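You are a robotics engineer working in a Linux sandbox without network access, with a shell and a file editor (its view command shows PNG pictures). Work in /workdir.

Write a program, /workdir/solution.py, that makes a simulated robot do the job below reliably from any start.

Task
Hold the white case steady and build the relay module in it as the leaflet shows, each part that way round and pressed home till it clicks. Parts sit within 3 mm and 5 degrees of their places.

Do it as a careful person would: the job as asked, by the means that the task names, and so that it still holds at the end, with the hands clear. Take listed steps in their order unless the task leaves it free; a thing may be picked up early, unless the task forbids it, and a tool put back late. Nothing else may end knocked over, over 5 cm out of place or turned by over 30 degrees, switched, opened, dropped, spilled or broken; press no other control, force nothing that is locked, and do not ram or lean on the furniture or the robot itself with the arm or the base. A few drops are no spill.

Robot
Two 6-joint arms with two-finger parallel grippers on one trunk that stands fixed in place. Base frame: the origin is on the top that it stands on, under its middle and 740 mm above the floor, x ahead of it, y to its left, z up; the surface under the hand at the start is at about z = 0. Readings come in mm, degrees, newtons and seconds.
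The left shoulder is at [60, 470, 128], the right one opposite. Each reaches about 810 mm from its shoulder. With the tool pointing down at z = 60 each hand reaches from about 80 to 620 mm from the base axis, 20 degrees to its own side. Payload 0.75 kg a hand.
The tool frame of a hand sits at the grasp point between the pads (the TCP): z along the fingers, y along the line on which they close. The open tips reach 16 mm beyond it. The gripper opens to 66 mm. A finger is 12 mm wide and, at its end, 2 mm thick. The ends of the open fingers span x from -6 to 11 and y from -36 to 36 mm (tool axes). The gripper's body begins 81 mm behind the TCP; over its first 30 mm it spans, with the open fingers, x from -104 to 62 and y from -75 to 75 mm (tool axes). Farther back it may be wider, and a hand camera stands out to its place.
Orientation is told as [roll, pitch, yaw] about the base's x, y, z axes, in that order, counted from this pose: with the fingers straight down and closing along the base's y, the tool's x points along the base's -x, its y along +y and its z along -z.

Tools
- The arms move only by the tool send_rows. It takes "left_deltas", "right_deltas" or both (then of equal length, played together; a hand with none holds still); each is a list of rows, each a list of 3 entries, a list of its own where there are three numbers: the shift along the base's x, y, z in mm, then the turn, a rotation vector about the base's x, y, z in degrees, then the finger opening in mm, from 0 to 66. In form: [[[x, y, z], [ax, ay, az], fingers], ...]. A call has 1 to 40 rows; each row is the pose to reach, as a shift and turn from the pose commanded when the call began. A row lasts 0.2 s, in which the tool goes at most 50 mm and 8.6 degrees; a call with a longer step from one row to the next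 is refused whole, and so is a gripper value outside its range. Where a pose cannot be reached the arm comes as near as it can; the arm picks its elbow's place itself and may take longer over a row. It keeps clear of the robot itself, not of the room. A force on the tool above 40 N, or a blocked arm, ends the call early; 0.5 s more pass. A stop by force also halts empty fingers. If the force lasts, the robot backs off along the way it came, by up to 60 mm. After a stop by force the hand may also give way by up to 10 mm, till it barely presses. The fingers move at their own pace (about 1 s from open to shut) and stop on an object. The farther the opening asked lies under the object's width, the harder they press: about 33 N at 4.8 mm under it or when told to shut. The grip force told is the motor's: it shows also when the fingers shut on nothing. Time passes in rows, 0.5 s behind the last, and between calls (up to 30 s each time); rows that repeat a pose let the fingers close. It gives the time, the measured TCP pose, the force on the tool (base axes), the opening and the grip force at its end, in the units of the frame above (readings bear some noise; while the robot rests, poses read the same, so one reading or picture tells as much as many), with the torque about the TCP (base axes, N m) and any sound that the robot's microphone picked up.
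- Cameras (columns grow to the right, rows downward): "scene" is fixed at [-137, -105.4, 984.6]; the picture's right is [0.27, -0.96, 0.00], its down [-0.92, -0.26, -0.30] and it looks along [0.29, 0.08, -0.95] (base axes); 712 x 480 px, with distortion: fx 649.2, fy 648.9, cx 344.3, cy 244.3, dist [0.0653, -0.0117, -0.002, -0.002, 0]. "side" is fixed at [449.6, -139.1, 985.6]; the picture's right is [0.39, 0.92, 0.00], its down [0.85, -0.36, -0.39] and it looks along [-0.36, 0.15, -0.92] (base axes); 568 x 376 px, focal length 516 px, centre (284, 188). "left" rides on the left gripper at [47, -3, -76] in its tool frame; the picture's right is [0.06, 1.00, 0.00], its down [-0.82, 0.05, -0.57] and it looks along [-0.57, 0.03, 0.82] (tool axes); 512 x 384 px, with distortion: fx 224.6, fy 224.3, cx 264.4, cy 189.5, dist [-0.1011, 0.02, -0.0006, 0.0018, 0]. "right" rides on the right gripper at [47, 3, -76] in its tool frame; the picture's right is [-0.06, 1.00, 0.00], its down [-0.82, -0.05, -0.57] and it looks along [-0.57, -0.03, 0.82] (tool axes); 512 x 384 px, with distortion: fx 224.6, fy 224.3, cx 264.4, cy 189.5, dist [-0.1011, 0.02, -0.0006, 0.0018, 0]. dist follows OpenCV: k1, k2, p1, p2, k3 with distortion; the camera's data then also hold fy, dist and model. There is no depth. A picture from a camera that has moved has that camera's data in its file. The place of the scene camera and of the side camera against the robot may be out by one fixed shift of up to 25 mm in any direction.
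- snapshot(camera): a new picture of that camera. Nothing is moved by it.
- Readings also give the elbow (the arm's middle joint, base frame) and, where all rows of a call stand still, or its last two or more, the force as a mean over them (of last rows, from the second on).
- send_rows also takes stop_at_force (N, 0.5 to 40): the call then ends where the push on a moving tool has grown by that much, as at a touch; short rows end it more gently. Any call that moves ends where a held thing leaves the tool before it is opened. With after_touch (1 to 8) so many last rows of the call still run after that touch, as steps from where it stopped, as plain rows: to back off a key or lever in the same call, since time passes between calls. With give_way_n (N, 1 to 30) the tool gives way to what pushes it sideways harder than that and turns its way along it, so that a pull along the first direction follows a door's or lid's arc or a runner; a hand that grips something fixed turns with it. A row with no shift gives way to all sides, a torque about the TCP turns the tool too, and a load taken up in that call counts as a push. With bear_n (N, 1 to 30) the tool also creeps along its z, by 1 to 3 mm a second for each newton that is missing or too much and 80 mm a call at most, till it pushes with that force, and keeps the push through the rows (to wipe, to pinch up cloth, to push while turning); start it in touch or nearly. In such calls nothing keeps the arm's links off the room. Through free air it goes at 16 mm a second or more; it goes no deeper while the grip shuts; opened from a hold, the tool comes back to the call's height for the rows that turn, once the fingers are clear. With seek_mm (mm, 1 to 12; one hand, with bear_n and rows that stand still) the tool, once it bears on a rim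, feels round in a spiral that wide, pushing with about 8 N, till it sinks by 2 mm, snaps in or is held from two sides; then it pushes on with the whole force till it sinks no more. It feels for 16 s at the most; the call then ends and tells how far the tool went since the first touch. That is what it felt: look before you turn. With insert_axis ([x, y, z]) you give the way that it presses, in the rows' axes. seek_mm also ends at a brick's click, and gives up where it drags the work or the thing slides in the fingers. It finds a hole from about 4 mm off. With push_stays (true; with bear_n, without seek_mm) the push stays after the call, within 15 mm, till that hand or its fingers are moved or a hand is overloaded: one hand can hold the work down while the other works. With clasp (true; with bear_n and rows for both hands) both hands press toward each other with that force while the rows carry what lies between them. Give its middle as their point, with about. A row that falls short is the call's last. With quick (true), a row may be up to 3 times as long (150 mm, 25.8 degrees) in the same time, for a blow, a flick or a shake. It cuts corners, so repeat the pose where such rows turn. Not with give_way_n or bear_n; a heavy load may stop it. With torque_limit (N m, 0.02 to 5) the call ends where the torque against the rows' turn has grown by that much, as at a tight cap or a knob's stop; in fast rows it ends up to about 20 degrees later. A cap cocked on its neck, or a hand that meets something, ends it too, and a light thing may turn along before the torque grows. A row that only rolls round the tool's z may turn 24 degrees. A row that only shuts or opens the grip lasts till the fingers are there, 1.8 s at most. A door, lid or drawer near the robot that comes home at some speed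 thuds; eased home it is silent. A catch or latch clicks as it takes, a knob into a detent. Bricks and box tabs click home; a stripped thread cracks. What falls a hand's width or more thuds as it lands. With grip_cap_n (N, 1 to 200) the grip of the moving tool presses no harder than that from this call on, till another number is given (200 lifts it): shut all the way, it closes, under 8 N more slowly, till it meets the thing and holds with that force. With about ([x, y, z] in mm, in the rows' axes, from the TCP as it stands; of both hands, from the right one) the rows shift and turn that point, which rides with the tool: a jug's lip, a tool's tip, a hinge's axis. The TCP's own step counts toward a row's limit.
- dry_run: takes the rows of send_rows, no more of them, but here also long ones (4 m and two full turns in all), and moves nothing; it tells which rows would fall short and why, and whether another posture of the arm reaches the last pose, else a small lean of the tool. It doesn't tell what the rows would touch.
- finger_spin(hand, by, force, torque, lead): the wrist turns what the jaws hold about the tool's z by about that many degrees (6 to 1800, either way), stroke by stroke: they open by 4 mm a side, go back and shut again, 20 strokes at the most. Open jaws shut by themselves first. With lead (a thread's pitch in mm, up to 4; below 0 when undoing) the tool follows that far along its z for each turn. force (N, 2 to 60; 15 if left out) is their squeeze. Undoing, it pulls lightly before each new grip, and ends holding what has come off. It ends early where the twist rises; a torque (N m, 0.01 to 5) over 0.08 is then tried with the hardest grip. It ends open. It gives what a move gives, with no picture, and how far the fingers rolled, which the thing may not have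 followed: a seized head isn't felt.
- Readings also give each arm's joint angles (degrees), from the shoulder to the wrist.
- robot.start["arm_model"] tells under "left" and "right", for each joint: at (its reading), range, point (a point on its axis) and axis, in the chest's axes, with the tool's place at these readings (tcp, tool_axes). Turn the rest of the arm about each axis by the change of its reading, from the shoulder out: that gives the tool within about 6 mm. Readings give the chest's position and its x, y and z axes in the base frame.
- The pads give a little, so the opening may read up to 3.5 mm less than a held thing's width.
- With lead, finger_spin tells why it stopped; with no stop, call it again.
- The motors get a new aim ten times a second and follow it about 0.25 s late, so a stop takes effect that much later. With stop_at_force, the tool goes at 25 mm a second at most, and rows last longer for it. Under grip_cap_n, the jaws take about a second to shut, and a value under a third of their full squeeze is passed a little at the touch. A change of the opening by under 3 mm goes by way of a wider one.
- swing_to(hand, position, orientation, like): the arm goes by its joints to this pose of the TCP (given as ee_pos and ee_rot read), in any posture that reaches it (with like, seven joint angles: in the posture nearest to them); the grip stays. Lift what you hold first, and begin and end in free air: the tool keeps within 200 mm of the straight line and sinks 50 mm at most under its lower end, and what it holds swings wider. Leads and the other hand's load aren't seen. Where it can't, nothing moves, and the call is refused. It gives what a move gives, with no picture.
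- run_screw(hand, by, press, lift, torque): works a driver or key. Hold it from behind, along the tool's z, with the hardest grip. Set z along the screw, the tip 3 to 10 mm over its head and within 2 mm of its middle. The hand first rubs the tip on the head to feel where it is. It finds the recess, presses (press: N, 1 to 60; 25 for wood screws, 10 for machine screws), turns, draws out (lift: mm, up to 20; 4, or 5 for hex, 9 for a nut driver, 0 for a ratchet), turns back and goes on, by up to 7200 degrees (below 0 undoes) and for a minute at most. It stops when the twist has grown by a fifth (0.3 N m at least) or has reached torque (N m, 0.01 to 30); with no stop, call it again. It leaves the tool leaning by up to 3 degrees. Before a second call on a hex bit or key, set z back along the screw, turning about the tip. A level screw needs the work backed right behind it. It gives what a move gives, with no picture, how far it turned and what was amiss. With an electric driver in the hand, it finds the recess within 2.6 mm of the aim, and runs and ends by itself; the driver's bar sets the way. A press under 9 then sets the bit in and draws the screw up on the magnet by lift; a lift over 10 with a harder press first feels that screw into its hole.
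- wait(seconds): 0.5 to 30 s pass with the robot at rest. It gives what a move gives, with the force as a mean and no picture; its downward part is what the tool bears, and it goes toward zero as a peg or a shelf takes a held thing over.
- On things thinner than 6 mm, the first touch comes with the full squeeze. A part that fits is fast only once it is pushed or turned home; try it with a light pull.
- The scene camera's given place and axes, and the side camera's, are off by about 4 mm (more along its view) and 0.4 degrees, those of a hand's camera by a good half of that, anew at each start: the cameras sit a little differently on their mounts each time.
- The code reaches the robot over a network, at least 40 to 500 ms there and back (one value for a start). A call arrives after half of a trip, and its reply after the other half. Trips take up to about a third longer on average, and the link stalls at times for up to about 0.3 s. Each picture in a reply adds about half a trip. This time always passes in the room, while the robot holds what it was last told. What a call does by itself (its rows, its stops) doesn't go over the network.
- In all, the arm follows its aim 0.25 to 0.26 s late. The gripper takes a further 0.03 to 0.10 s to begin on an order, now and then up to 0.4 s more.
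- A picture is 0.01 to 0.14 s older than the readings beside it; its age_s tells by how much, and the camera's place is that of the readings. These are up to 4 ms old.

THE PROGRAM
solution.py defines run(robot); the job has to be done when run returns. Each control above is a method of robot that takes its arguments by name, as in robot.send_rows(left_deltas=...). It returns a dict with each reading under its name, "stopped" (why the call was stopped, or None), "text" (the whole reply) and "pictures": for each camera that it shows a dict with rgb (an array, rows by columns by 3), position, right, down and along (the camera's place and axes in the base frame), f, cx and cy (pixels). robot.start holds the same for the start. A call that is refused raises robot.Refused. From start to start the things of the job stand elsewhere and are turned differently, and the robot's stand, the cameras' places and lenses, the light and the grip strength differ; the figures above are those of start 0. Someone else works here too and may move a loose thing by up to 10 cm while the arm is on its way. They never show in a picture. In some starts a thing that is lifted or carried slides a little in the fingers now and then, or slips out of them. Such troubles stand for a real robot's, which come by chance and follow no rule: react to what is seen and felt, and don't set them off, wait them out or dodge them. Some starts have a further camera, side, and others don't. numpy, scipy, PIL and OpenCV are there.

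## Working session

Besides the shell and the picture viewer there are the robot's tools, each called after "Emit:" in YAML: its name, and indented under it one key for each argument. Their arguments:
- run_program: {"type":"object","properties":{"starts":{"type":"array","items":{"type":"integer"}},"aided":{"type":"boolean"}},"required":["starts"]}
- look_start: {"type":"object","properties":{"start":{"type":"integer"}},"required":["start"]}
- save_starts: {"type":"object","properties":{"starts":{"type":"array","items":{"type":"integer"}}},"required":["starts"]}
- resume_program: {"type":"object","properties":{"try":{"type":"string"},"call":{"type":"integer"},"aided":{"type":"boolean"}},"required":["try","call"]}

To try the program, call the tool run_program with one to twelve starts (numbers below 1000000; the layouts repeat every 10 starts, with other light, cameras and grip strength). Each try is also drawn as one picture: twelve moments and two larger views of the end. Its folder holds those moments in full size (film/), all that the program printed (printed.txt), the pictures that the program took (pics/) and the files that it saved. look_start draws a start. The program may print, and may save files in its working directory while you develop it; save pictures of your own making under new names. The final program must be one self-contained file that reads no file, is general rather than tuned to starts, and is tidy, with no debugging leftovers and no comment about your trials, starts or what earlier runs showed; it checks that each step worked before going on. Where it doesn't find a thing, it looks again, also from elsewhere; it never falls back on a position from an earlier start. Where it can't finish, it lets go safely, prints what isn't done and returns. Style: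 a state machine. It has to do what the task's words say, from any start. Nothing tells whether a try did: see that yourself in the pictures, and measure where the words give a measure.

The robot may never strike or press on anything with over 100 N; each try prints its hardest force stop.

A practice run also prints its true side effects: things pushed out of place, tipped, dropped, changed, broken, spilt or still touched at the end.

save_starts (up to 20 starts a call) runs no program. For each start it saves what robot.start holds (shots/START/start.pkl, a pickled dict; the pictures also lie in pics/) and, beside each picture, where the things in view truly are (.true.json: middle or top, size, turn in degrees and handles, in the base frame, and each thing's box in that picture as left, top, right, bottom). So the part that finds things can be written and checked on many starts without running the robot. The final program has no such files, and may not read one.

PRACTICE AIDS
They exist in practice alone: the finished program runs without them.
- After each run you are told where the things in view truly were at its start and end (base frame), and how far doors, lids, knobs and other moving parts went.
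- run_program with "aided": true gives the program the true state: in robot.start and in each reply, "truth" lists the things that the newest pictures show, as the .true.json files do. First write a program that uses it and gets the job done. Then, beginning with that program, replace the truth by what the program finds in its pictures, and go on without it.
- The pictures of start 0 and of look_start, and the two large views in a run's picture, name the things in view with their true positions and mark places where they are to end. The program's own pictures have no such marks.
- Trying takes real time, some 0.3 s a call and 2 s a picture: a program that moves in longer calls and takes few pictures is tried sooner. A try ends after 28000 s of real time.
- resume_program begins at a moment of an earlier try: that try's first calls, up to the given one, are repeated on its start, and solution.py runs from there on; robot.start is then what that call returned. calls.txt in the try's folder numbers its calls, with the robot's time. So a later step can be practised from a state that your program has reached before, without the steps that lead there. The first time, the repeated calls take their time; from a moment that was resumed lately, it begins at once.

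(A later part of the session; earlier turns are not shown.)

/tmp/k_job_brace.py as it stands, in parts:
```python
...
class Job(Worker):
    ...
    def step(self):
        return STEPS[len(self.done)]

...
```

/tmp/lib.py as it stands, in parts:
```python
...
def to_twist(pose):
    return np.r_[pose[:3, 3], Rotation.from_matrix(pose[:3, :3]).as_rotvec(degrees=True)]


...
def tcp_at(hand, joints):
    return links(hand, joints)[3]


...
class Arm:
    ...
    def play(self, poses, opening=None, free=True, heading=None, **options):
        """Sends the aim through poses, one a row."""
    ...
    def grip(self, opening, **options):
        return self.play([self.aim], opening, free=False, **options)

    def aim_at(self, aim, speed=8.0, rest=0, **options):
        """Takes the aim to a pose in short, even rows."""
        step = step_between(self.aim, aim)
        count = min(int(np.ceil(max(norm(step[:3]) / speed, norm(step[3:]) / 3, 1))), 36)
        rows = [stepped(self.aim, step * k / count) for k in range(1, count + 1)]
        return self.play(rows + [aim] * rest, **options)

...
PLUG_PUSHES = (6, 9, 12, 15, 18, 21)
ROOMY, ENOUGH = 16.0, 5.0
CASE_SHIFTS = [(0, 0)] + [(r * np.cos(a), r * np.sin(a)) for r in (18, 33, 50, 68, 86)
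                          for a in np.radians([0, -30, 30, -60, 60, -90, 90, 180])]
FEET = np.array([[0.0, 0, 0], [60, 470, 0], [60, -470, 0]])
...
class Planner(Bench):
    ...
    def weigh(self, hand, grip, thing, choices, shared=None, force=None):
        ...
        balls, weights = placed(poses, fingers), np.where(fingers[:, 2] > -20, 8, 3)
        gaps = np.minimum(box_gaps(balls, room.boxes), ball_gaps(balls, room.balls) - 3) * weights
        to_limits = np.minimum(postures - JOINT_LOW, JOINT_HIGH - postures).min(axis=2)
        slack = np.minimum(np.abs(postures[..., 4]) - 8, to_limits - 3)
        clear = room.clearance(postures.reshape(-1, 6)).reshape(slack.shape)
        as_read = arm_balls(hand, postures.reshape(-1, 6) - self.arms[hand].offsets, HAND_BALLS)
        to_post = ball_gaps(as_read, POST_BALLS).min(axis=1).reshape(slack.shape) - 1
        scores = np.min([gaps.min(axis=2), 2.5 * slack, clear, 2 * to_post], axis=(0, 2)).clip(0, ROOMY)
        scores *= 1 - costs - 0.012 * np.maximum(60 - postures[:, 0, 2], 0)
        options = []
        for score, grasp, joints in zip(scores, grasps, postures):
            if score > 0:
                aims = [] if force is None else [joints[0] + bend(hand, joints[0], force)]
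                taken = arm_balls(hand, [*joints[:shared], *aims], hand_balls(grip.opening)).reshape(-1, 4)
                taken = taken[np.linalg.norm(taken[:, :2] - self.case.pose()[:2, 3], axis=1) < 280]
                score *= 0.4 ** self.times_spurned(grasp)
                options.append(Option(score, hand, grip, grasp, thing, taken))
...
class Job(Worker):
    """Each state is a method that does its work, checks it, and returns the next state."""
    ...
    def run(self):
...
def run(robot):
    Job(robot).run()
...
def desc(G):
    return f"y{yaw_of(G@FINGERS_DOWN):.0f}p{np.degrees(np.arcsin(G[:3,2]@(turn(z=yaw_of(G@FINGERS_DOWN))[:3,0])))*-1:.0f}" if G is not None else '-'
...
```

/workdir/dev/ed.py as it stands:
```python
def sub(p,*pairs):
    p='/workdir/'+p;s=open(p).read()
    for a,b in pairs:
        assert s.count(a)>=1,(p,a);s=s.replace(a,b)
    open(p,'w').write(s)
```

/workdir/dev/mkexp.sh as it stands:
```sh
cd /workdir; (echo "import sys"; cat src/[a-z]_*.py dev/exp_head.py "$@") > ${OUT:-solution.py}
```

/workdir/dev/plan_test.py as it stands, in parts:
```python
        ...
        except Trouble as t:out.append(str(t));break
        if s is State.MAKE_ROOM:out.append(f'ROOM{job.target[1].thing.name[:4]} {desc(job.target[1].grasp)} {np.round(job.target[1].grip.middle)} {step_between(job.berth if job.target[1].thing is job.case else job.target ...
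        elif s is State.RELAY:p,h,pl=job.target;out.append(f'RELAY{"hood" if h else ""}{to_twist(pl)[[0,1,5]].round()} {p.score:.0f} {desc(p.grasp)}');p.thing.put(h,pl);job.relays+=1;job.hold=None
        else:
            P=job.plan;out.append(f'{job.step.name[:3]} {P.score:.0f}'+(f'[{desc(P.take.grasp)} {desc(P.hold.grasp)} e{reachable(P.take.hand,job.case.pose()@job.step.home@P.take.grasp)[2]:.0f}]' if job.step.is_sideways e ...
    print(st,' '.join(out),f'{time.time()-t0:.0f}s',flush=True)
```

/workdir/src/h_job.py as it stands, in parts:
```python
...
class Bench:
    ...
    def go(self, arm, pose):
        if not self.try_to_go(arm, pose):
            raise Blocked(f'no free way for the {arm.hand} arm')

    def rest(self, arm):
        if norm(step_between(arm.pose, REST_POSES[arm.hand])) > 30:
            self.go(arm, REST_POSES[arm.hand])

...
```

Emit:
run_program:
  starts: [60,65]

```text
start 60: the program ran to its end; ended at 927 s after 761 calls; force stops 0; side effects: none; picture: runs/044_start60/film.png
truly, at the start (base frame, mm): white module case middle [167.0, 38.0, 7.0], turned -64.0 degrees; green relay board middle [55.0, 281.0, 28.0], turned -89.0 degrees; orange relay middle [203.0, -155.0, 21.0], turned -76.0 degrees; blue relay middle [227.0, -248.0, 21.0], turned -76.0 degrees; blue relay middle [215.0, -201.0, 21.0], turned -76.0 degrees; orange relay middle [238.0, -294.0, 21.0], turned -76.0 degrees; silver converter module middle [155.0, -208.0, 20.0], turned -76.0 degrees; red radio module middle [144.0, -165.0, 22.0], turned -76.0 degrees; yellow fuse middle [164.0, -245.0, 19.0], turned -76.0 degrees; grey module hood middle [224.0, 262.0, 24.0], turned -103.0 degrees; black display middle [179.0, -303.0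, 15.0], turned -76.0 degrees; green terminal plug middle [-67.0, -113.0, 7.0], turned -80.0 degrees; green terminal plug middle [64.0, -202.0, 7.0], turned -64.0 degrees; green terminal plug middle [-2.0, -259.0, 7.0], turned 53.0 degrees; green terminal plug middle [-30.0, -343.0, 7.0], turned 121.0 degrees; leaflet middle [384.0, 120.0, 133.0], turned -90.0 degrees
truly, at the end (base frame, mm): white module case middle [167.0, 38.0, 7.0], turned -64.0 degrees; green relay board middle [55.0, 281.0, 28.0], turned -89.0 degrees; orange relay middle [203.0, -155.0, 21.0], turned -76.0 degrees; blue relay middle [227.0, -248.0, 21.0], turned -76.0 degrees; blue relay middle [215.0, -201.0, 21.0], turned -76.0 degrees; orange relay middle [238.0, -294.0, 21.0], turned -76.0 degrees; silver converter module middle [155.0, -208.0, 20.0], turned -76.0 degrees; red radio module middle [144.0, -165.0, 22.0], turned -76.0 degrees; yellow fuse middle [164.0, -245.0, 19.0], turned -76.0 degrees; grey module hood middle [224.0, 262.0, 24.0], turned -103.0 degrees; black display middle [179.0, -303.0, 15.0], turned -76.0 degrees; green terminal plug middle [-67.0, -113.0, 7.0], turned -80.0 degrees; green terminal plug middle [64.0, -202.0, 7.0], turned -64.0 degrees; green terminal plug middle [-2.0, -259.0, 7.0], turned 53.0 degrees; green terminal plug middle [-30.0, -343.0, 7.0], turned 121.0 degrees; leaflet middle [384.0, 120.0, 133.0], turned -90.0 degrees
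73.5 A n 6.8 fail 3 worst 3.9/6.8 | B n 5.8 fail 3 worst 4.0/9.0 | C n 6.9 fail 4 worst 3.4/6.6 | BC n 7.5 fail 6 worst 3.1/6.5
88 A n 5.5 fail 3 worst 3.7/8.7 | B n 6.1 fail 4 worst 4.0/10.1 | C n 5.7 fail 3 worst 4.2/10.5 | BC n 6.5 fail 5 worst 3.3/6.5
70 A n 1.9 fail 0 worst 0.7/3.3 | B n 3.4 fail 1 worst 0.8/1.9 | C n 3.5 fail 0 worst 1.0/1.8 | BC n 2.9 fail 1 worst 0.8/2.4
real 407s cpu 4s

start 65: the program ran to its end; ended at 931 s after 786 calls; force stops 0; side effects: none; picture: runs/044_start65/film.png
truly, at the start (base frame, mm): white module case middle [142.0, 18.0, 7.0], turned -109.0 degrees; green relay board middle [17.0, 268.0, 28.0], turned -78.0 degrees; orange relay middle [209.0, -173.0, 21.0], turned -99.0 degrees; blue relay middle [195.0, -268.0, 21.0], turned -99.0 degrees; blue relay middle [202.0, -220.0, 21.0], turned -99.0 degrees; orange relay middle [187.0, -315.0, 21.0], turned -99.0 degrees; silver converter module middle [144.0, -203.0, 20.0], turned -99.0 degrees; red radio module middle [151.0, -160.0, 22.0], turned -99.0 degrees; yellow fuse middle [138.0, -241.0, 19.0], turned -99.0 degrees; grey module hood middle [150.0, 275.0, 24.0], turned -103.0 degrees; black display middle [129.0, -300.0, 15.0], turned -99.0 degrees; green terminal plug middle [-26.0, -162.0, 7.0], turned -80.0 degrees; green terminal plug middle [17.0, -161.0, 7.0], turned -89.0 degrees; green terminal plug middle [-23.0, -214.0, 7.0], turned 75.0 degrees; green terminal plug middle [25.0, -211.0, 7.0], turned 109.0 degrees; leaflet middle [388.0, 60.0, 133.0], turned -82.0 degrees
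truly, at the end (base frame, mm): white module case middle [142.0, 18.0, 7.0], turned -109.0 degrees; green relay board middle [17.0, 268.0, 28.0], turned -78.0 degrees; orange relay middle [209.0, -173.0, 21.0], turned -99.0 degrees; blue relay middle [195.0, -268.0, 21.0], turned -99.0 degrees; blue relay middle [202.0, -220.0, 21.0], turned -99.0 degrees; orange relay middle [187.0, -315.0, 21.0], turned -99.0 degrees; silver converter module middle [144.0, -203.0, 20.0], turned -99.0 degrees; red radio module middle [151.0, -160.0, 22.0], turned -99.0 degrees; yellow fuse middle [138.0, -241.0, 19.0], turned -99.0 degrees; grey module hood middle [150.0, 275.0, 24.0], turned -103.0 degrees; black display middle [129.0, -300.0, 15.0], turned -99.0 degrees; green terminal plug middle [-26.0, -162.0, 7.0], turned -80.0 degrees; green terminal plug middle [17.0, -161.0, 7.0], turned -89.0 degrees; green terminal plug middle [-23.0, -214.0, 7.0], turned 75.0 degrees; green terminal plug middle [25.0, -211.0, 7.0], turned 109.0 degrees; leaflet middle [388.0, 60.0, 133.0], turned -82.0 degrees
73.5 A n 8.5 fail 7 worst 4.8/7.7 | B n 5.3 fail 2 worst 3.4/6.7 | C n 5.2 fail 2 worst 3.6/8.5 | BC n 6.6 fail 5 worst 2.2/4.6
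88 A n 4.9 fail 3 worst 2.7/5.3 | B n 7.5 fail 4 worst 4.2/7.6 | C n 6.8 fail 3 worst 3.5/7.6 | BC n 6.9 fail 5 worst 2.9/4.7
70 A n 3.0 fail 0 worst 1.0/1.9 | B n 3.3 fail 2 worst 1.0/2.0 | C n 3.1 fail 1 worst 0.8/1.8 | BC n 3.9 fail 0 worst 0.9/1.6
real 411s cpu 4s
```

```bash
cd /workdir/dev; cat > e26.py <<'EOF'
def main(r):
    job=Job(r)
    for a in job.arms.values():job.rest(a)
    arm=job.arms['right']
    for q in ([73.5,46,42,-1.7,88,53],[70,25,70,0,85,20]):
        base=tcp_at('right',np.array(q,float));base[2,3]=max(base[2,3],100)
        job.go(arm,base);q0=arm.reading.copy()
        for j,st,n in ((2,.2,10),(1,.35,10)):
            aim=q0+[0,-1.2 if q[2]<50 else -.6,0,0,0,0];arm.aim_at(tcp_at('right',aim),rest=1);out=[];oth=[]
            for k in list(range(1,n))+list(range(n,-n,-1))+list(range(-n,3)):
                a=aim.copy();a[j]+=st*k;arm.play([tcp_at('right',a)]*2);out.append(f'{a[j]-q0[j]:.1f}:{arm.reading[j]-q0[j]:.2f}');oth.append(arm.reading[3-j]-q0[3-j])
            print('q',q[2],'joint',j,' '.join(out),'other',np.ptp(oth).round(2))
EOF
cd ..; sh dev/mkexp.sh dev/e26.py
```

```text
(no output)
```

Emit:
run_program:
  starts: [65]

```text
start 65: the program ran to its end; ended at 179 s after 178 calls; force stops 0; side effects: none; picture: runs/045_start65/film.png
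truly, at the start (base frame, mm): white module case middle [142.0, 18.0, 7.0], turned -109.0 degrees; green relay board middle [17.0, 268.0, 28.0], turned -78.0 degrees; orange relay middle [209.0, -173.0, 21.0], turned -99.0 degrees; blue relay middle [195.0, -268.0, 21.0], turned -99.0 degrees; blue relay middle [202.0, -220.0, 21.0], turned -99.0 degrees; orange relay middle [187.0, -315.0, 21.0], turned -99.0 degrees; silver converter module middle [144.0, -203.0, 20.0], turned -99.0 degrees; red radio module middle [151.0, -160.0, 22.0], turned -99.0 degrees; yellow fuse middle [138.0, -241.0, 19.0], turned -99.0 degrees; grey module hood middle [150.0, 275.0, 24.0], turned -103.0 degrees; black display middle [129.0, -300.0, 15.0], turned -99.0 degrees; green terminal plug middle [-26.0, -162.0, 7.0], turned -80.0 degrees; green terminal plug middle [17.0, -161.0, 7.0], turned -89.0 degrees; green terminal plug middle [-23.0, -214.0, 7.0], turned 75.0 degrees; green terminal plug middle [25.0, -211.0, 7.0], turned 109.0 degrees; leaflet middle [388.0, 60.0, 133.0], turned -82.0 degrees
truly, at the end (base frame, mm): white module case middle [142.0, 18.0, 7.0], turned -109.0 degrees; green relay board middle [17.0, 268.0, 28.0], turned -78.0 degrees; orange relay middle [209.0, -173.0, 21.0], turned -99.0 degrees; blue relay middle [195.0, -268.0, 21.0], turned -99.0 degrees; blue relay middle [202.0, -220.0, 21.0], turned -99.0 degrees; orange relay middle [187.0, -315.0, 21.0], turned -99.0 degrees; silver converter module middle [144.0, -203.0, 20.0], turned -99.0 degrees; red radio module middle [151.0, -160.0, 22.0], turned -99.0 degrees; yellow fuse middle [138.0, -241.0, 19.0], turned -99.0 degrees; grey module hood middle [150.0, 275.0, 24.0], turned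 -103.0 degrees; black display middle [129.0, -300.0, 15.0], turned -99.0 degrees; green terminal plug middle [-26.0, -162.0, 7.0], turned -80.0 degrees; green terminal plug middle [17.0, -161.0, 7.0], turned -89.0 degrees; green terminal plug middle [-23.0, -214.0, 7.0], turned 75.0 degrees; green terminal plug middle [25.0, -211.0, 7.0], turned 109.0 degrees; leaflet middle [388.0, 60.0, 133.0], turned -82.0 degrees
q 42 joint 2 0.2:0.01 0.4:0.37 0.6:0.40 0.8:0.94 1.0:0.98 1.2:1.40 1.4:1.39 1.6:1.92 1.8:1.94 2.0:2.10 1.8:2.13 1.6:2.10 1.4:1.92 1.2:1.73 1.0:1.62 0.8:1.53 0.6:1.51 0.4:0.63 0.2:0.64 0.0:0.31 -0.2:0.33 -0.4:0.32 -0.6:-0.39 -0.8:-0.37 -1.0:-0.38 -1.2:-0.79 -1.4:-1.44 -1.6:-1.68 -1.8:-2.05 -2.0:-2.04 -1.8:-2.06 -1.6:-1.67 -1.4:-1.19 -1.2:-0.85 -1.0:-0.46 -0.8:-0.11 -0.6:-0.10 -0.4:0.14 -0.2:0.38 0.0:0.74 0.2:0.74 0.4:0.63 other 0.1
q 42 joint 1 -0.9:0.08 -0.5:0.07 -0.2:0.57 0.2:0.57 0.5:0.81 0.9:1.71 1.2:1.67 1.6:2.02 1.9:2.77 2.3:2.88 1.9:2.90 1.6:2.90 1.2:2.91 0.9:2.87 0.5:2.86 0.2:2.87 -0.2:2.83 -0.5:2.41 -0.9:2.34 -1.2:2.10 -1.6:1.97 -1.9:1.02 -2.2:1.03 -2.6:0.69 -3.0:0.36 -3.3:0.16 -3.7:-0.17 -4.0:-0.92 -4.4:-1.70 -4.7:-1.68 -4.4:-1.74 -4.0:-1.76 -3.7:-1.76 -3.3:-1.77 -3.0:-1.77 -2.6:-1.77 -2.2:-1.42 -1.9:-1.29 -1.6:-1.28 -1.2:-1.05 -0.9:-0.21 -0.5:-0.18 other 1.3
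q 70 joint 2 0.2:0.17 0.4:0.45 0.6:0.52 0.8:1.09 1.0:1.13 1.2:1.16 1.4:1.60 1.6:1.64 1.8:1.84 2.0:2.26 1.8:2.27 1.6:1.93 1.4:1.89 1.2:1.60 1.0:1.54 0.8:1.52 0.6:1.23 0.4:0.93 0.2:0.62 0.0:0.60 -0.2:0.53 -0.4:0.05 -0.6:-0.23 -0.8:-0.34 -1.0:-0.44 -1.2:-0.77 -1.4:-0.79 -1.6:-1.13 -1.8:-1.24 -2.0:-1.38 -1.8:-1.36 -1.6:-1.34 -1.4:-1.22 -1.2:-0.86 -1.0:-0.87 -0.8:-0.65 -0.6:-0.47 -0.4:-0.38 -0.2:-0.16 0.0:0.06 0.2:0.32 0.4:0.88 other 0.38
q 70 joint 1 -0.2:0.24 0.1:0.28 0.4:0.60 0.8:0.99 1.1:1.29 1.5:1.72 1.8:2.12 2.2:2.34 2.5:2.70 2.9:3.33 2.5:3.35 2.2:3.35 1.8:3.36 1.5:3.35 1.1:3.32 0.8:3.29 0.4:3.07 0.1:2.86 -0.2:2.56 -0.6:1.94 -1.0:1.60 -1.3:1.28 -1.7:1.09 -2.0:0.79 -2.4:0.40 -2.7:-0.08 -3.1:-0.41 -3.4:-0.67 -3.8:-1.00 -4.1:-1.55 -3.8:-1.60 -3.4:-1.64 -3.1:-1.62 -2.7:-1.63 -2.4:-1.63 -2.0:-1.65 -1.7:-1.59 -1.3:-1.09 -1.0:-0.62 -0.6:-0.61 -0.2:-0.11 0.1:0.32 other 0.89
real 76s cpu 1s
```

```bash
cd /workdir/dev; python - <<'EOF'
from ed import sub
sub('src/i_plan.py',("scores *= 1 - costs - 0.012 * np.maximum(60 - postures[:, 0, 2], 0)","scores *= (1 - costs) * np.interp(postures[:, 0, 2], *STEADINESS)"),
("ROOMY, ENOUGH = 16.0, 5.0\n","ROOMY, ENOUGH = 16.0, 5.0\nSTEADINESS = (20, 42, 60), (0.2, 0.4, 1.0)  # by the elbow's angle: a stretched arm moves in jerks\n"))
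sub('dev/plan_test.py',("""out.append(f'{job.step.name[:3]} {P.score:.0f}'+(""","""out.append((f'{job.step.name[:3]} {P.score:.0f}' if job.step.kind in('plug','board','hood') or P.score<9 else '')+("""),("""f'RELAY{"hood" if h else ""}{to_twist(pl)[[0,1,5]].round()} {p.score:.0f} {desc(p.grasp)}'""","""f'R{"h" if h else to_twist(pl)[[0,1,5]].round()}{p.score:.0f}'"""),(" {desc(job.target[1].grasp)} {np.round(job.target[1].grip.middle)}",""))
EOF
cd ..; OUT=/tmp/lib.py sh dev/mkexp.sh; cd dev; export OMP_NUM_THREADS=1 OPENBLAS_NUM_THREADS=1; (timeout 550 python plan_test.py "range(5)" > /tmp/p1 2>&1 &  timeout 550 python plan_test.py "range(5,10)" > /tmp/p2 2>&1; wait); cat /tmp/p1 /tmp/p2 | tr -s ' '
```

```text
0 boa 7H H hoo 14H H ROOMcase [ 9. -16. -10.] right 16 fro 8[y90p-6 y0p-54 e73]H Rh16 fro 9[y90p-24 y180p-45 e70]H Rh16 bac 7[y90p-12 y180p-45 e75]H ROOMcase [ 0. -33. -10.] right 16 ROOMplug [-38. 53. 0.] right 15 bac 8[y-90p-0 y0p-54 e58]H 13s
1 boa 5H H hoo 11H H ROOMcase [ 68. 0. -10.] left 16 Rh16 fro 6[y-90p24 y0p-45 e55]H Rh16 fro 7[y90p-6 y180p-54 e85]H Rh16 bac 9[y-90p-0 y180p-54 e67]H bac 11[y-90p-0 y0p-54 e59]H 6s
2 boa 7H H hoo 15H H fro 13[y90p-6 y0p-54 e81]H ROOMcase [ 16. -29. -19.] right 16 Rh16 fro 11[y-90p24 y180p-45 e59]H Rh16 bac 13[y90p-18 y180p-45 e58]H bac 8[y-90p-0 y0p-54 e59]H 8s
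3 ROOMcase [ 0. 0. -19.] left 16 boa 8H H hoo 15H H ROOMcase [ 9. -16. -10.] right 15 fro 9[y90p-30 y0p-50 e50]H Rh13 fro 12[y90p-6 y180p-54 e84]H Rh16 bac 7[y-90p-0 y180p-54 e57]H ROOMplug [34. 56. 0.] right 8 bac 14[y90p-18 y0p-50 e62]H 11s
4 boa 9H H hoo 15H H ROOMcase [ 16. -29. -10.] right 16 fro 6[y90p-6 y0p-54 e85]H Rh16 fro 6[y90p-24 y180p-45 e52]H Rh16 bac 15[y90p-18 y180p-45 e72]H ROOMplug [-10. -64. 0.] right 16 bac 6[y-90p-0 y0p-54 e59]H 9s
5 boa 7H H hoo 15H H ROOMcase [33. 0. 0.] left 16 Rh16 fro 4[y-90p24 y0p-45 e48]H ROOMcase [ 0. 0. -10.] right 10 Rh16 fro 13[y90p-6 y180p-54 e92]H ROOMcase [-18. 0. 0.] right 16 Rh16 bac 8[y-90p-0 y180p-54 e68]H bac 14[y90p-18 y0p-50 e65]H 22s
6 boa 7H ora 9H blu 9 hoo 15H H fro 13[y90p-6 y0p-54 e73]H Rh15 fro 9[y90p-24 y180p-45 e68]H Rh16 bac 15[y90p-18 y180p-45 e79]H ROOMcase [ 0. -33. -10.] right 16 bac 8[y-90p-0 y0p-54 e59]H 4s
7 ROOMcase [ 0. 0. -10.] left 16 boa 8H H hoo 15H H ROOMcase [ 0. -50. -10.] right 16 fro 6[y90p-24 y0p-45 e52]H ROOMplug [ 18. -62. 0.] right 5 Rh16 fro 13[y90p-6 y180p-54 e85]H Rh16 bac 6[y-90p-0 y180p-54 e57]H bac 15[y90p-18 y0p-45 e70]H 8s
8 boa 7H ora 7H blu 7 blu 7 ora 8 con 8 fus 8 rad 8 hoo 13H H fro 8[y90p-6 y0p-54 e75]H ROOMcase [18. 0. 10.] right 16 Rh16 fro 9[y-90p24 y180p-45 e64]H Rh16 bac 11[y90p-18 y180p-45 e56]H bac 8[y-90p-0 y0p-54 e60]H 3s
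9 boa 8H H hoo 16H H ROOMcase [ 29. -16. 19.] right 13 Rh16 fro 10[y-90p24 y0p-45 e57]H Rh16 fro 11[y90p-6 y180p-54 e83]H Rh16 bac 9[y-90p-0 y180p-54 e64]H bac 11[y90p-18 y0p-50 e55]H 6s
```

```bash
cd /workdir; cat > dev/e27.py <<'EOF'
def main(r):
    job=Job(r)
    if int(r.start['left_ee_pos'][0])%2:job.link.fixed_cameras=['scene'];print('no side')
    job.run()
EOF
sh dev/mkexp.sh dev/e27.py; cp -r src old/src_10
```

```text
(no output)
```

Emit:
run_program:
  starts: [70,71,72,73,74,75,76,77,78,79]

```text
start 70: the program ran to its end; ended at 1001 s after 709 calls; force stops 0; side effects: none; picture: runs/046_start70/film.png
truly, at the start (base frame, mm): white module case middle [167.0, 38.0, 7.0], turned -64.0 degrees; green relay board middle [55.0, 281.0, 28.0], turned -89.0 degrees; orange relay middle [203.0, -155.0, 21.0], turned -76.0 degrees; blue relay middle [226.0, -248.0, 21.0], turned -76.0 degrees; blue relay middle [215.0, -201.0, 21.0], turned -76.0 degrees; orange relay middle [238.0, -295.0, 21.0], turned -76.0 degrees; silver converter module middle [155.0, -208.0, 20.0], turned -76.0 degrees; red radio module middle [144.0, -165.0, 22.0], turned -76.0 degrees; yellow fuse middle [164.0, -245.0, 19.0], turned -76.0 degrees; grey module hood middle [224.0, 262.0, 24.0], turned -103.0 degrees; black display middle [178.0, -303.0, 15.0], turned -76.0 degrees; green terminal plug middle [-67.0, -113.0, 7.0], turned -80.0 degrees; green terminal plug middle [64.0, -202.0, 7.0], turned -64.0 degrees; green terminal plug middle [-2.0, -259.0, 7.0], turned 53.0 degrees; green terminal plug middle [-30.0, -343.0, 7.0], turned 121.0 degrees; leaflet middle [384.0, 120.0, 133.0], turned -90.0 degrees
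truly, at the end (base frame, mm): white module case middle [171.0, 6.0, 7.0], turned -75.0 degrees; green relay board middle [171.0, 6.0, 24.0], turned -75.0 degrees; orange relay middle [155.0, 67.0, 28.0], turned -75.0 degrees; blue relay middle [164.0, 34.0, 28.0], turned -75.0 degrees; blue relay middle [159.0, 51.0, 28.0], turned -75.0 degrees; orange relay middle [169.0, 18.0, 28.0], turned -75.0 degrees; silver converter module middle [179.0, -19.0, 27.0], turned -75.0 degrees; red radio module middle [183.0, -38.0, 30.0], turned -75.0 degrees; yellow fuse middle [188.0, -54.0, 27.0], turned -75.0 degrees; grey module hood middle [171.0, 6.0, 34.0], turned -75.0 degrees; black display middle [181.0, -28.0, 61.0], turned -75.0 degrees; green terminal plug middle [227.0, -16.0, 22.0], turned 104.0 degrees; green terminal plug middle [116.0, 29.0, 22.0], turned -75.0 degrees; green terminal plug middle [135.0, -41.0, 22.0], turned -74.0 degrees; green terminal plug middle [208.0, 54.0, 22.0], turned 105.0 degrees; leaflet middle [384.0, 120.0, 133.0], turned -90.0 degrees
no side
The module is built.
real 1693s cpu 98s

start 71: the program ran to its end; ended at 1686 s after 955 calls; force stops 1, the hardest at 42 N; side effects: none; picture: runs/046_start71/film.png
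truly, at the start (base frame, mm): white module case middle [111.0, 19.0, 7.0], turned -93.0 degrees; green relay board middle [9.0, 252.0, 28.0], turned -63.0 degrees; orange relay middle [268.0, -165.0, 21.0], turned -114.0 degrees; blue relay middle [230.0, -253.0, 21.0], turned -114.0 degrees; blue relay middle [249.0, -209.0, 21.0], turned -114.0 degrees; orange relay middle [210.0, -297.0, 21.0], turned -114.0 degrees; silver converter module middle [197.0, -178.0, 20.0], turned -114.0 degrees; red radio module middle [215.0, -138.0, 22.0], turned -114.0 degrees; yellow fuse middle [182.0, -213.0, 19.0], turned -114.0 degrees; grey module hood middle [244.0, 174.0, 24.0], turned -58.0 degrees; black display middle [158.0, -268.0, 15.0], turned -114.0 degrees; green terminal plug middle [90.0, -140.0, 7.0], turned -64.0 degrees; green terminal plug middle [62.0, -232.0, 7.0], turned -96.0 degrees; green terminal plug middle [-9.0, -142.0, 7.0], turned 118.0 degrees; green terminal plug middle [65.0, -286.0, 7.0], turned 66.0 degrees; leaflet middle [455.0, -50.0, 133.0], turned -87.0 degrees
truly, at the end (base frame, mm): white module case middle [125.0, 16.0, 7.0], turned -93.0 degrees; green relay board middle [125.0, 16.0, 24.0], turned -93.0 degrees; grey module hood middle [125.0, 16.0, 34.0], turned -93.0 degrees; black display middle [123.0, -20.0, 61.0], turned -93.0 degrees; green terminal plug middle [174.0, 50.0, 22.0], turned 87.0 degrees; green terminal plug middle [79.0, 55.0, 22.0], turned -95.0 degrees; green terminal plug middle [171.0, -23.0, 22.0], turned 86.0 degrees; green terminal plug middle [75.0, -17.0, 22.0], turned -92.0 degrees; parts holder middle [214.0, -220.0, 6.0], turned -114.0 degrees; carton of rail clips middle [520.0, 455.0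, 28.0], turned -86.0 degrees; plate rest middle [9.0, 252.0, 6.0], turned -63.0 degrees; leaflet middle [455.0, -50.0, 133.0], turned -87.0 degrees; carton of type plates middle [530.0, -395.0, 25.0], turned -95.0 degrees
  ! 85 ['stopped in row 1 (left hand): the force on the tool passed its limit at 42 N (the readings are from after the stop); the commanded pose is now the measured one']
HOLD: the left arm was held up: stopped in row 1 (left hand): the force on the tool passed its limit at 42 N (the readings are from after the stop); the commanded pose is now the measured one
PRESS: the right arm was held up: out of reach
PRESS: the right arm was held up: out of reach
PRESS: the right arm was held up: out of reach
PICK: the plug 1 is not where it was
The module is built.
real 2583s cpu 115s

start 72: the program ran to its end; ended at 1190 s after 638 calls; force stops 0; side effects: none; picture: runs/046_start72/film.png
truly, at the start (base frame, mm): white module case middle [181.0, 22.0, 7.0], turned -56.0 degrees; green relay board middle [48.0, 278.0, 28.0], turned -118.0 degrees; orange relay middle [315.0, -244.0, 21.0], turned -125.0 degrees; blue relay middle [261.0, -323.0, 21.0], turned -125.0 degrees; blue relay middle [288.0, -283.0, 21.0], turned -125.0 degrees; orange relay middle [233.0, -362.0, 21.0], turned -125.0 degrees; silver converter module middle [243.0, -243.0, 20.0], turned -125.0 degrees; red radio module middle [268.0, -206.0, 22.0], turned -125.0 degrees; yellow fuse middle [222.0, -274.0, 19.0], turned -125.0 degrees; grey module hood middle [224.0, 274.0, 24.0], turned -69.0 degrees; black display middle [187.0, -323.0, 15.0], turned -125.0 degrees; green terminal plug middle [102.0, -156.0, 7.0], turned -121.0 degrees; green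 terminal plug middle [33.0, -155.0, 7.0], turned -121.0 degrees; green terminal plug middle [66.0, -216.0, 7.0], turned 101.0 degrees; green terminal plug middle [56.0, -278.0, 7.0], turned 55.0 degrees; leaflet middle [465.0, 107.0, 133.0], turned -106.0 degrees
truly, at the end (base frame, mm): white module case middle [198.0, -14.0, 7.0], turned -75.0 degrees; green relay board middle [198.0, -14.0, 24.0], turned -75.0 degrees; orange relay middle [181.0, 47.0, 28.0], turned -75.0 degrees; blue relay middle [186.0, 31.0, 28.0], turned -75.0 degrees; silver converter module middle [205.0, -40.0, 27.0], turned -75.0 degrees; red radio module middle [210.0, -58.0, 29.0], turned -75.0 degrees; yellow fuse middle [215.0, -74.0, 26.0], turned -74.0 degrees; grey module hood middle [198.0, -14.0, 34.0], turned -75.0 degrees; black display middle [208.0, -48.0, 61.0], turned -75.0 degrees; green terminal plug middle [142.0, 8.0, 22.0], turned -75.0 degrees; green terminal plug middle [234.0, 34.0, 22.0], turned 105.0 degrees; green terminal plug middle [254.0, -36.0, 22.0], turned 105.0 degrees; green terminal plug middle [162.0, -61.0, 22.0], turned -75.0 degrees; parts holder middle [248.0, -290.0, 6.0], turned -125.0 degrees; leaflet middle [465.0, 107.0, 133.0], turned -106.0 degrees; plate rest middle [48.0, 279.0, 6.0], turned -118.0 degrees
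no side
The module is built.
real 1983s cpu 78s

start 73: the program ran to its end; ended at 1091 s after 561 calls; force stops 0; side effects: none; picture: runs/046_start73/film.png
truly, at the start (base frame, mm): white module case middle [194.0, 22.0, 7.0], turned -101.0 degrees; green relay board middle [45.0, 249.0, 28.0], turned -95.0 degrees; orange relay middle [246.0, -148.0, 21.0], turned -68.0 degrees; blue relay middle [282.0, -238.0, 21.0], turned -68.0 degrees; blue relay middle [264.0, -193.0, 21.0], turned -68.0 degrees; orange relay middle [300.0, -282.0, 21.0], turned -68.0 degrees; silver converter module middle [205.0, -208.0, 20.0], turned -68.0 degrees; red radio module middle [189.0, -167.0, 22.0], turned -68.0 degrees; yellow fuse middle [220.0, -243.0, 19.0], turned -68.0 degrees; grey module hood middle [197.0, 290.0, 24.0], turned -122.0 degrees; black display middle [242.0, -299.0, 15.0], turned -68.0 degrees; green terminal plug middle [96.0, -48.0, 7.0], turned -71.0 degrees; green terminal plug middle [64.0, -191.0, 7.0], turned -108.0 degrees; green terminal plug middle [26.0, -252.0, 7.0], turned 74.0 degrees; green terminal plug middle [122.0, -367.0, 7.0], turned 80.0 degrees; leaflet middle [491.0, 94.0, 133.0], turned -93.0 degrees
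truly, at the end (base frame, mm): white module case middle [193.0, 22.0, 7.0], turned -120.0 degrees; green relay board middle [193.0, 22.0, 24.0], turned -120.0 degrees; orange relay middle [224.0, 76.0, 28.0], turned -120.0 degrees; blue relay middle [207.0, 47.0, 28.0], turned -120.0 degrees; blue relay middle [216.0, 62.0, 28.0], turned -120.0 degrees; orange relay middle [129.0, -283.0, 6.0], turned -125.0 degrees; silver converter module middle [208.0, -207.0, 20.0], turned -69.0 degrees; red radio module middle [192.0, -166.0, 22.0], turned -69.0 degrees; yellow fuse middle [222.0, -242.0, 19.0], turned -69.0 degrees; grey module hood middle [197.0, 290.0, 24.0], turned -122.0 degrees; black display middle [243.0, -298.0, 15.0], turned -69.0 degrees; green terminal plug middle [96.0, -48.0, 7.0], turned -71.0 degrees; green terminal plug middle [64.0, -191.0, 7.0], turned -108.0 degrees; green terminal plug middle [26.0, -252.0, 7.0], turned 74.0 degrees; green terminal plug middle [122.0, -367.0, 7.0], turned 80.0 degrees; parts holder middle [249.0, -225.0, 6.0], turned -69.0 degrees
no side
PRESS: the orange relay 2 did not click home
ALIGN: the orange relay 2 has slid in the fingers
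PRESS: the orange relay 2 did not click home
ALIGN: the orange relay 2 has slid in the fingers
PRESS: the orange relay 2 did not click home
PICK: the orange relay 2 is not where it was
FIND: the orange relay 2 is nowhere to be seen
FIND: the orange relay 2 is nowhere to be seen
FIND: the orange relay 2 is nowhere to be seen
FIND: the orange relay 2 is nowhere to be seen
FIND: the orange relay 2 is nowhere to be seen
Not done: orange relay 2, converter, fuse, radio, hood, display, front left plug, front right plug, back right plug, back left plug
real 1336s cpu 184s

start 74: the program ran to its end; ended at 1043 s after 768 calls; force stops 0; side effects: none; picture: runs/046_start74/film.png
truly, at the start (base frame, mm): white module case middle [156.0, 26.0, 7.0], turned -56.0 degrees; green relay board middle [-6.0, 260.0, 28.0], turned -69.0 degrees; orange relay middle [210.0, -179.0, 21.0], turned -79.0 degrees; blue relay middle [228.0, -273.0, 21.0], turned -79.0 degrees; blue relay middle [219.0, -226.0, 21.0], turned -79.0 degrees; orange relay middle [237.0, -320.0, 21.0], turned -79.0 degrees; silver converter module middle [158.0, -230.0, 20.0], turned -79.0 degrees; red radio module middle [150.0, -186.0, 22.0], turned -79.0 degrees; yellow fuse middle [165.0, -267.0, 19.0], turned -79.0 degrees; grey module hood middle [216.0, 321.0, 24.0], turned -109.0 degrees; black display middle [177.0, -326.0, 15.0], turned -79.0 degrees; green terminal plug middle [-14.0, -90.0, 7.0], turned -114.0 degrees; green terminal plug middle [20.0, -154.0, 7.0], turned -116.0 degrees; green terminal plug middle [-40.0, -235.0, 7.0], turned 71.0 degrees; green terminal plug middle [8.0, -229.0, 7.0], turned 117.0 degrees; leaflet middle [420.0, 60.0, 133.0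], turned -97.0 degrees
truly, at the end (base frame, mm): white module case middle [181.0, 16.0, 7.0], turned -76.0 degrees; green relay board middle [181.0, 16.0, 24.0], turned -76.0 degrees; orange relay middle [166.0, 78.0, 28.0], turned -76.0 degrees; blue relay middle [174.0, 45.0, 28.0], turned -76.0 degrees; blue relay middle [170.0, 61.0, 28.0], turned -76.0 degrees; orange relay middle [178.0, 28.0, 28.0], turned -76.0 degrees; silver converter module middle [188.0, -10.0, 27.0], turned -77.0 degrees; red radio module middle [192.0, -28.0, 29.0], turned -76.0 degrees; yellow fuse middle [196.0, -45.0, 26.0], turned -76.0 degrees; grey module hood middle [181.0, 16.0, 34.0], turned -76.0 degrees; black display middle [190.0, -19.0, 61.0], turned -76.0 degrees; green terminal plug middle [236.0, -8.0, 22.0], turned 103.0 degrees; green terminal plug middle [144.0, -30.0, 22.0], turned -76.0 degrees; green terminal plug middle [219.0, 63.0, 22.0], turned 104.0 degrees; green terminal plug middle [126.0, 40.0, 22.0], turned -77.0 degrees; parts holder middle [195.0, -256.0, 6.0], turned -79.0 degrees
The module is built.
real 1927s cpu 90s

start 75: the program ran to its end; ended at 1200 s after 662 calls; force stops 0; side effects: none; picture: runs/046_start75/film.png
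truly, at the start (base frame, mm): white module case middle [142.0, 18.0, 7.0], turned -109.0 degrees; green relay board middle [17.0, 268.0, 28.0], turned -78.0 degrees; orange relay middle [209.0, -173.0, 21.0], turned -99.0 degrees; blue relay middle [195.0, -268.0, 21.0], turned -99.0 degrees; blue relay middle [202.0, -220.0, 21.0], turned -99.0 degrees; orange relay middle [187.0, -315.0, 21.0], turned -99.0 degrees; silver converter module middle [144.0, -203.0, 20.0], turned -99.0 degrees; red radio module middle [151.0, -160.0, 22.0], turned -99.0 degrees; yellow fuse middle [138.0, -241.0, 19.0], turned -99.0 degrees; grey module hood middle [150.0, 275.0, 24.0], turned -103.0 degrees; black display middle [129.0, -300.0, 15.0], turned -99.0 degrees; green terminal plug middle [-26.0, -162.0, 7.0], turned -80.0 degrees; green terminal plug middle [17.0, -161.0, 7.0], turned -89.0 degrees; green terminal plug middle [-23.0, -214.0, 7.0], turned 75.0 degrees; green terminal plug middle [25.0, -211.0, 7.0], turned 109.0 degrees; carton of rail clips middle [520.0, 455.0, 28.0], turned -86.0 degrees
truly, at the end (base frame, mm): white module case middle [151.0, 8.0, 7.0], turned -89.0 degrees; green relay board middle [151.0, 8.0, 24.0], turned -89.0 degrees; grey module hood middle [151.0, 8.0, 34.0], turned -89.0 degrees; black display middle [152.0, -28.0, 61.0], turned -89.0 degrees; green terminal plug middle [104.0, -29.0, 22.0], turned -89.0 degrees; green terminal plug middle [198.0, 45.0, 22.0], turned 91.0 degrees; green terminal plug middle [102.0, 43.0, 22.0], turned -90.0 degrees; green terminal plug middle [199.0, -28.0, 22.0], turned 91.0 degrees; parts holder middle [169.0, -241.0, 6.0], turned -99.0 degrees; leaflet middle [388.0, 60.0, 133.0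], turned -82.0 degrees; plate rest middle [17.0, 268.0, 6.0], turned -78.0 degrees; carton of type plates middle [530.0, -395.0, 25.0], turned -95.0 degrees
ALIGN: the case is not where it was
The module is built.
real 1923s cpu 95s

start 76: the program ran to its end; ended at 1028 s after 792 calls; force stops 0; side effects: none; picture: runs/046_start76/film.png
truly, at the start (base frame, mm): white module case middle [187.0, 30.0, 7.0], turned -67.0 degrees; green relay board middle [-15.0, 231.0, 28.0], turned -110.0 degrees; orange relay middle [266.0, -163.0, 21.0], turned -88.0 degrees; blue relay middle [269.0, -259.0, 21.0], turned -88.0 degrees; blue relay middle [267.0, -211.0, 21.0], turned -88.0 degrees; orange relay middle [270.0, -307.0, 21.0], turned -88.0 degrees; silver converter module middle [207.0, -205.0, 20.0], turned -88.0 degrees; red radio module middle [206.0, -161.0, 22.0], turned -88.0 degrees; yellow fuse middle [208.0, -243.0, 19.0], turned -88.0 degrees; grey module hood middle [196.0, 259.0, 24.0], turned -121.0 degrees; black display middle [210.0, -303.0, 15.0], turned -88.0 degrees; green terminal plug middle [89.0, -126.0, 7.0], turned -95.0 degrees; green terminal plug middle [42.0, -226.0, 7.0], turned -57.0 degrees; green terminal plug middle [7.0, -300.0, 7.0], turned 81.0 degrees; green terminal plug middle [-43.0, -245.0, 7.0], turned 82.0 degrees; leaflet middle [445.0, -12.0, 133.0], turned -97.0 degrees
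truly, at the end (base frame, mm): white module case middle [184.0, -5.0, 7.0], turned -78.0 degrees; green relay board middle [184.0, -5.0, 24.0], turned -78.0 degrees; grey module hood middle [184.0, -5.0, 34.0], turned -78.0 degrees; black display middle [192.0, -40.0, 61.0], turned -78.0 degrees; green terminal plug middle [145.0, -50.0, 22.0], turned -78.0 degrees; green terminal plug middle [130.0, 21.0, 22.0], turned -79.0 degrees; green terminal plug middle [238.0, -30.0, 22.0], turned 102.0 degrees; green terminal plug middle [224.0, 41.0, 22.0], turned 103.0 degrees; parts holder middle [240.0, -237.0, 6.0], turned -88.0 degrees; carton of rail clips middle [520.0, 455.0, 28.0], turned -86.0 degrees; leaflet middle [445.0, -12.0, 133.0], turned -97.0 degrees; plate rest middle [-15.0, 231.0, 6.0], turned -110.0 degrees; carton of type plates middle [530.0, -395.0, 25.0], turned -95.0 degrees
ALIGN: the case is not where it was
RELAY: the right arm was held up: out of reach
The module is built.
real 1812s cpu 103s

start 77: the program ran to its end; ended at 1336 s after 914 calls; force stops 0; side effects: none; picture: runs/046_start77/film.png
truly, at the start (base frame, mm): white module case middle [186.0, 52.0, 7.0], turned -104.0 degrees; green relay board middle [55.0, 269.0, 28.0], turned -105.0 degrees; orange relay middle [228.0, -158.0, 21.0], turned -93.0 degrees; blue relay middle [223.0, -254.0, 21.0], turned -93.0 degrees; blue relay middle [225.0, -206.0, 21.0], turned -93.0 degrees; orange relay middle [220.0, -302.0, 21.0], turned -93.0 degrees; silver converter module middle [166.0, -195.0, 20.0], turned -93.0 degrees; red radio module middle [168.0, -151.0, 22.0], turned -93.0 degrees; yellow fuse middle [164.0, -233.0, 19.0], turned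 -93.0 degrees; grey module hood middle [215.0, 304.0, 24.0], turned -112.0 degrees; black display middle [161.0, -293.0, 15.0], turned -93.0 degrees; green terminal plug middle [73.0, -49.0, 7.0], turned -82.0 degrees; green terminal plug middle [55.0, -133.0, 7.0], turned -63.0 degrees; green terminal plug middle [72.0, -283.0, 7.0], turned 78.0 degrees; green terminal plug middle [69.0, -201.0, 7.0], turned 122.0 degrees; leaflet middle [431.0, 11.0, 133.0], turned -105.0 degrees
truly, at the end (base frame, mm): white module case middle [184.0, 50.0, 7.0], turned -105.0 degrees; green relay board middle [184.0, 50.0, 24.0], turned -105.0 degrees; grey module hood middle [184.0, 50.0, 34.0], turned -105.0 degrees; black display middle [175.0, 15.0, 61.0], turned -105.0 degrees; green terminal plug middle [240.0, 72.0, 22.0], turned 75.0 degrees; green terminal plug middle [148.0, 98.0, 22.0], turned -105.0 degrees; green terminal plug middle [221.0, 3.0, 22.0], turned 75.0 degrees; green terminal plug middle [129.0, 28.0, 22.0], turned -105.0 degrees; parts holder middle [198.0, -228.0, 6.0], turned -93.0 degrees; plate rest middle [55.0, 269.0, 6.0], turned -105.0 degrees; carton of rail clips middle [520.0, 455.0, 28.0], turned -86.0 degrees; leaflet middle [431.0, 11.0, 133.0], turned -105.0 degrees; carton of type plates middle [530.0, -395.0, 25.0], turned -95.0 degrees
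RELAY: the left arm was held up: out of reach
MAKE_ROOM: the plug 4 is not where it was
The module is built.
real 2218s cpu 113s

start 78: the program ran to its end; ended at 1614 s after 888 calls; force stops 0; side effects: none; picture: runs/046_start78/film.png
truly, at the start (base frame, mm): white module case middle [174.0, -5.0, 7.0], turned -90.0 degrees; green relay board middle [61.0, 297.0, 28.0], turned -71.0 degrees; orange relay middle [262.0, -177.0, 21.0], turned -87.0 degrees; blue relay middle [268.0, -272.0, 21.0], turned -87.0 degrees; blue relay middle [265.0, -224.0, 21.0], turned -87.0 degrees; orange relay middle [271.0, -320.0, 21.0], turned -87.0 degrees; silver converter module middle [204.0, -220.0, 20.0], turned -87.0 degrees; red radio module middle [202.0, -176.0, 22.0], turned -87.0 degrees; yellow fuse middle [207.0, -258.0, 19.0], turned -87.0 degrees; grey module hood middle [193.0, 270.0, 24.0], turned -103.0 degrees; black display middle [210.0, -318.0, 15.0], turned -87.0 degrees; green terminal plug middle [-9.0, -127.0, 7.0], turned -65.0 degrees; green terminal plug middle [79.0, -178.0, 7.0], turned -126.0 degrees; green terminal plug middle [18.0, -224.0, 7.0], turned 79.0 degrees; green terminal plug middle [4.0, -292.0, 7.0], turned 78.0 degrees; leaflet middle [486.0, 7.0, 133.0], turned -79.0 degrees
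truly, at the end (base frame, mm): white module case middle [211.0, -2.0, 7.0], turned -82.0 degrees; green relay board middle [326.0, 65.0, 16.0], turned -54.0 degrees; grey module hood middle [326.0, 65.0, 26.0], turned -54.0 degrees; black display middle [347.0, 36.0, 53.0], turned -54.0 degrees; green terminal plug middle [-9.0, -127.0, 7.0], turned -65.0 degrees; green terminal plug middle [266.0, 67.0, 14.0], turned -54.0 degrees; green terminal plug middle [309.0, 80.0, 57.0], turned -54.0 degrees; green terminal plug middle [308.0, 9.0, 14.0], turned -54.0 degrees; parts holder middle [240.0, -251.0, 6.0], turned -87.0 degrees; plate rest middle [61.0, 297.0, 6.0], turned -71.0 degrees; carton of rail clips middle [570.0, 455.0, 28.0], turned -86.0 degrees; leaflet middle [515.0, 8.0, 133.0], turned -82.0 degrees; carton of type plates middle [580.0, -395.0, 25.0], turned -95.0 degrees
PRESS: the plug 1 did not click home
  ! 412 ['heard: pop']
RELAY: the plug 3 is not where it was
PRESS: the plug 3 did not click home
  ! 748 ['heard: pop']
  ! 749 ['heard: pop']
HOLD: the case is not where it was
CHOOSE: there is no room to put the hood in
HOLD: the case is not where it was
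HOLD: the case is not where it was
HOLD: the case is not where it was
HOLD: the case is not where it was
HOLD: the case is not where it was
HOLD: the case is not where it was
HOLD: the case is not where it was
Not done: back right plug, back left plug, a part that came loose again
real 2398s cpu 176s

start 79: the program ran to its end; ended at 1247 s after 717 calls; force stops 0; side effects: none; picture: runs/046_start79/film.png
truly, at the start (base frame, mm): white module case middle [162.0, 31.0, 7.0], turned -122.0 degrees; green relay board middle [50.0, 249.0, 28.0], turned -98.0 degrees; orange relay middle [267.0, -208.0, 21.0], turned -99.0 degrees; blue relay middle [251.0, -302.0, 21.0], turned -99.0 degrees; blue relay middle [259.0, -255.0, 21.0], turned -99.0 degrees; orange relay middle [244.0, -350.0, 21.0], turned -99.0 degrees; silver converter module middle [201.0, -237.0, 20.0], turned -99.0 degrees; red radio module middle [208.0, -194.0, 22.0], turned -99.0 degrees; yellow fuse middle [195.0, -275.0, 19.0], turned -99.0 degrees; grey module hood middle [276.0, 300.0, 24.0], turned -79.0 degrees; black display middle [185.0, -334.0, 15.0], turned -99.0 degrees; green terminal plug middle [93.0, -120.0, 7.0], turned -98.0 degrees; green terminal plug middle [153.0, -136.0, 7.0], turned -73.0 degrees; green terminal plug middle [123.0, -206.0, 7.0], turned 103.0 degrees; green terminal plug middle [90.0, -254.0, 7.0], turned 70.0 degrees; leaflet middle [511.0, 85.0, 133.0], turned -87.0 degrees
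truly, at the end (base frame, mm): white module case middle [164.0, 24.0, 7.0], turned -121.0 degrees; green relay board middle [164.0, 24.0, 24.0], turned -121.0 degrees; orange relay middle [196.0, 79.0, 28.0], turned -121.0 degrees; blue relay middle [178.0, 49.0, 28.0], turned -121.0 degrees; blue relay middle [187.0, 64.0, 28.0], turned -121.0 degrees; orange relay middle [170.0, 35.0, 29.0], turned -122.0 degrees; silver converter module middle [150.0, 1.0, 27.0], turned -121.0 degrees; red radio module middle [141.0, -15.0, 29.0], turned -121.0 degrees; yellow fuse middle [131.0, -30.0, 26.0], turned -120.0 degrees; grey module hood middle [164.0, 24.0, 34.0], turned -121.0 degrees; black display middle [145.0, -7.0, 61.0], turned -121.0 degrees; green terminal plug middle [186.0, -31.0, 22.0], turned 59.0 degrees; green terminal plug middle [104.0, 18.0, 22.0], turned -121.0 degrees; green terminal plug middle [141.0, 80.0, 22.0], turned -121.0 degrees; green terminal plug middle [223.0, 31.0, 22.0], turned 59.0 degrees; parts holder middle [227.0, -276.0, 6.0], turned -101.0 degrees
  ! 367 ['the right tool went since the first touch: [2.7, -5.5, -1.1]', 'heard: snap, pop', 'stopped in row 3 (right hand): it sank and bears again, or is held from two sides; the commanded pose is now the measured one']
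The module is built.
real 2268s cpu 98s
```

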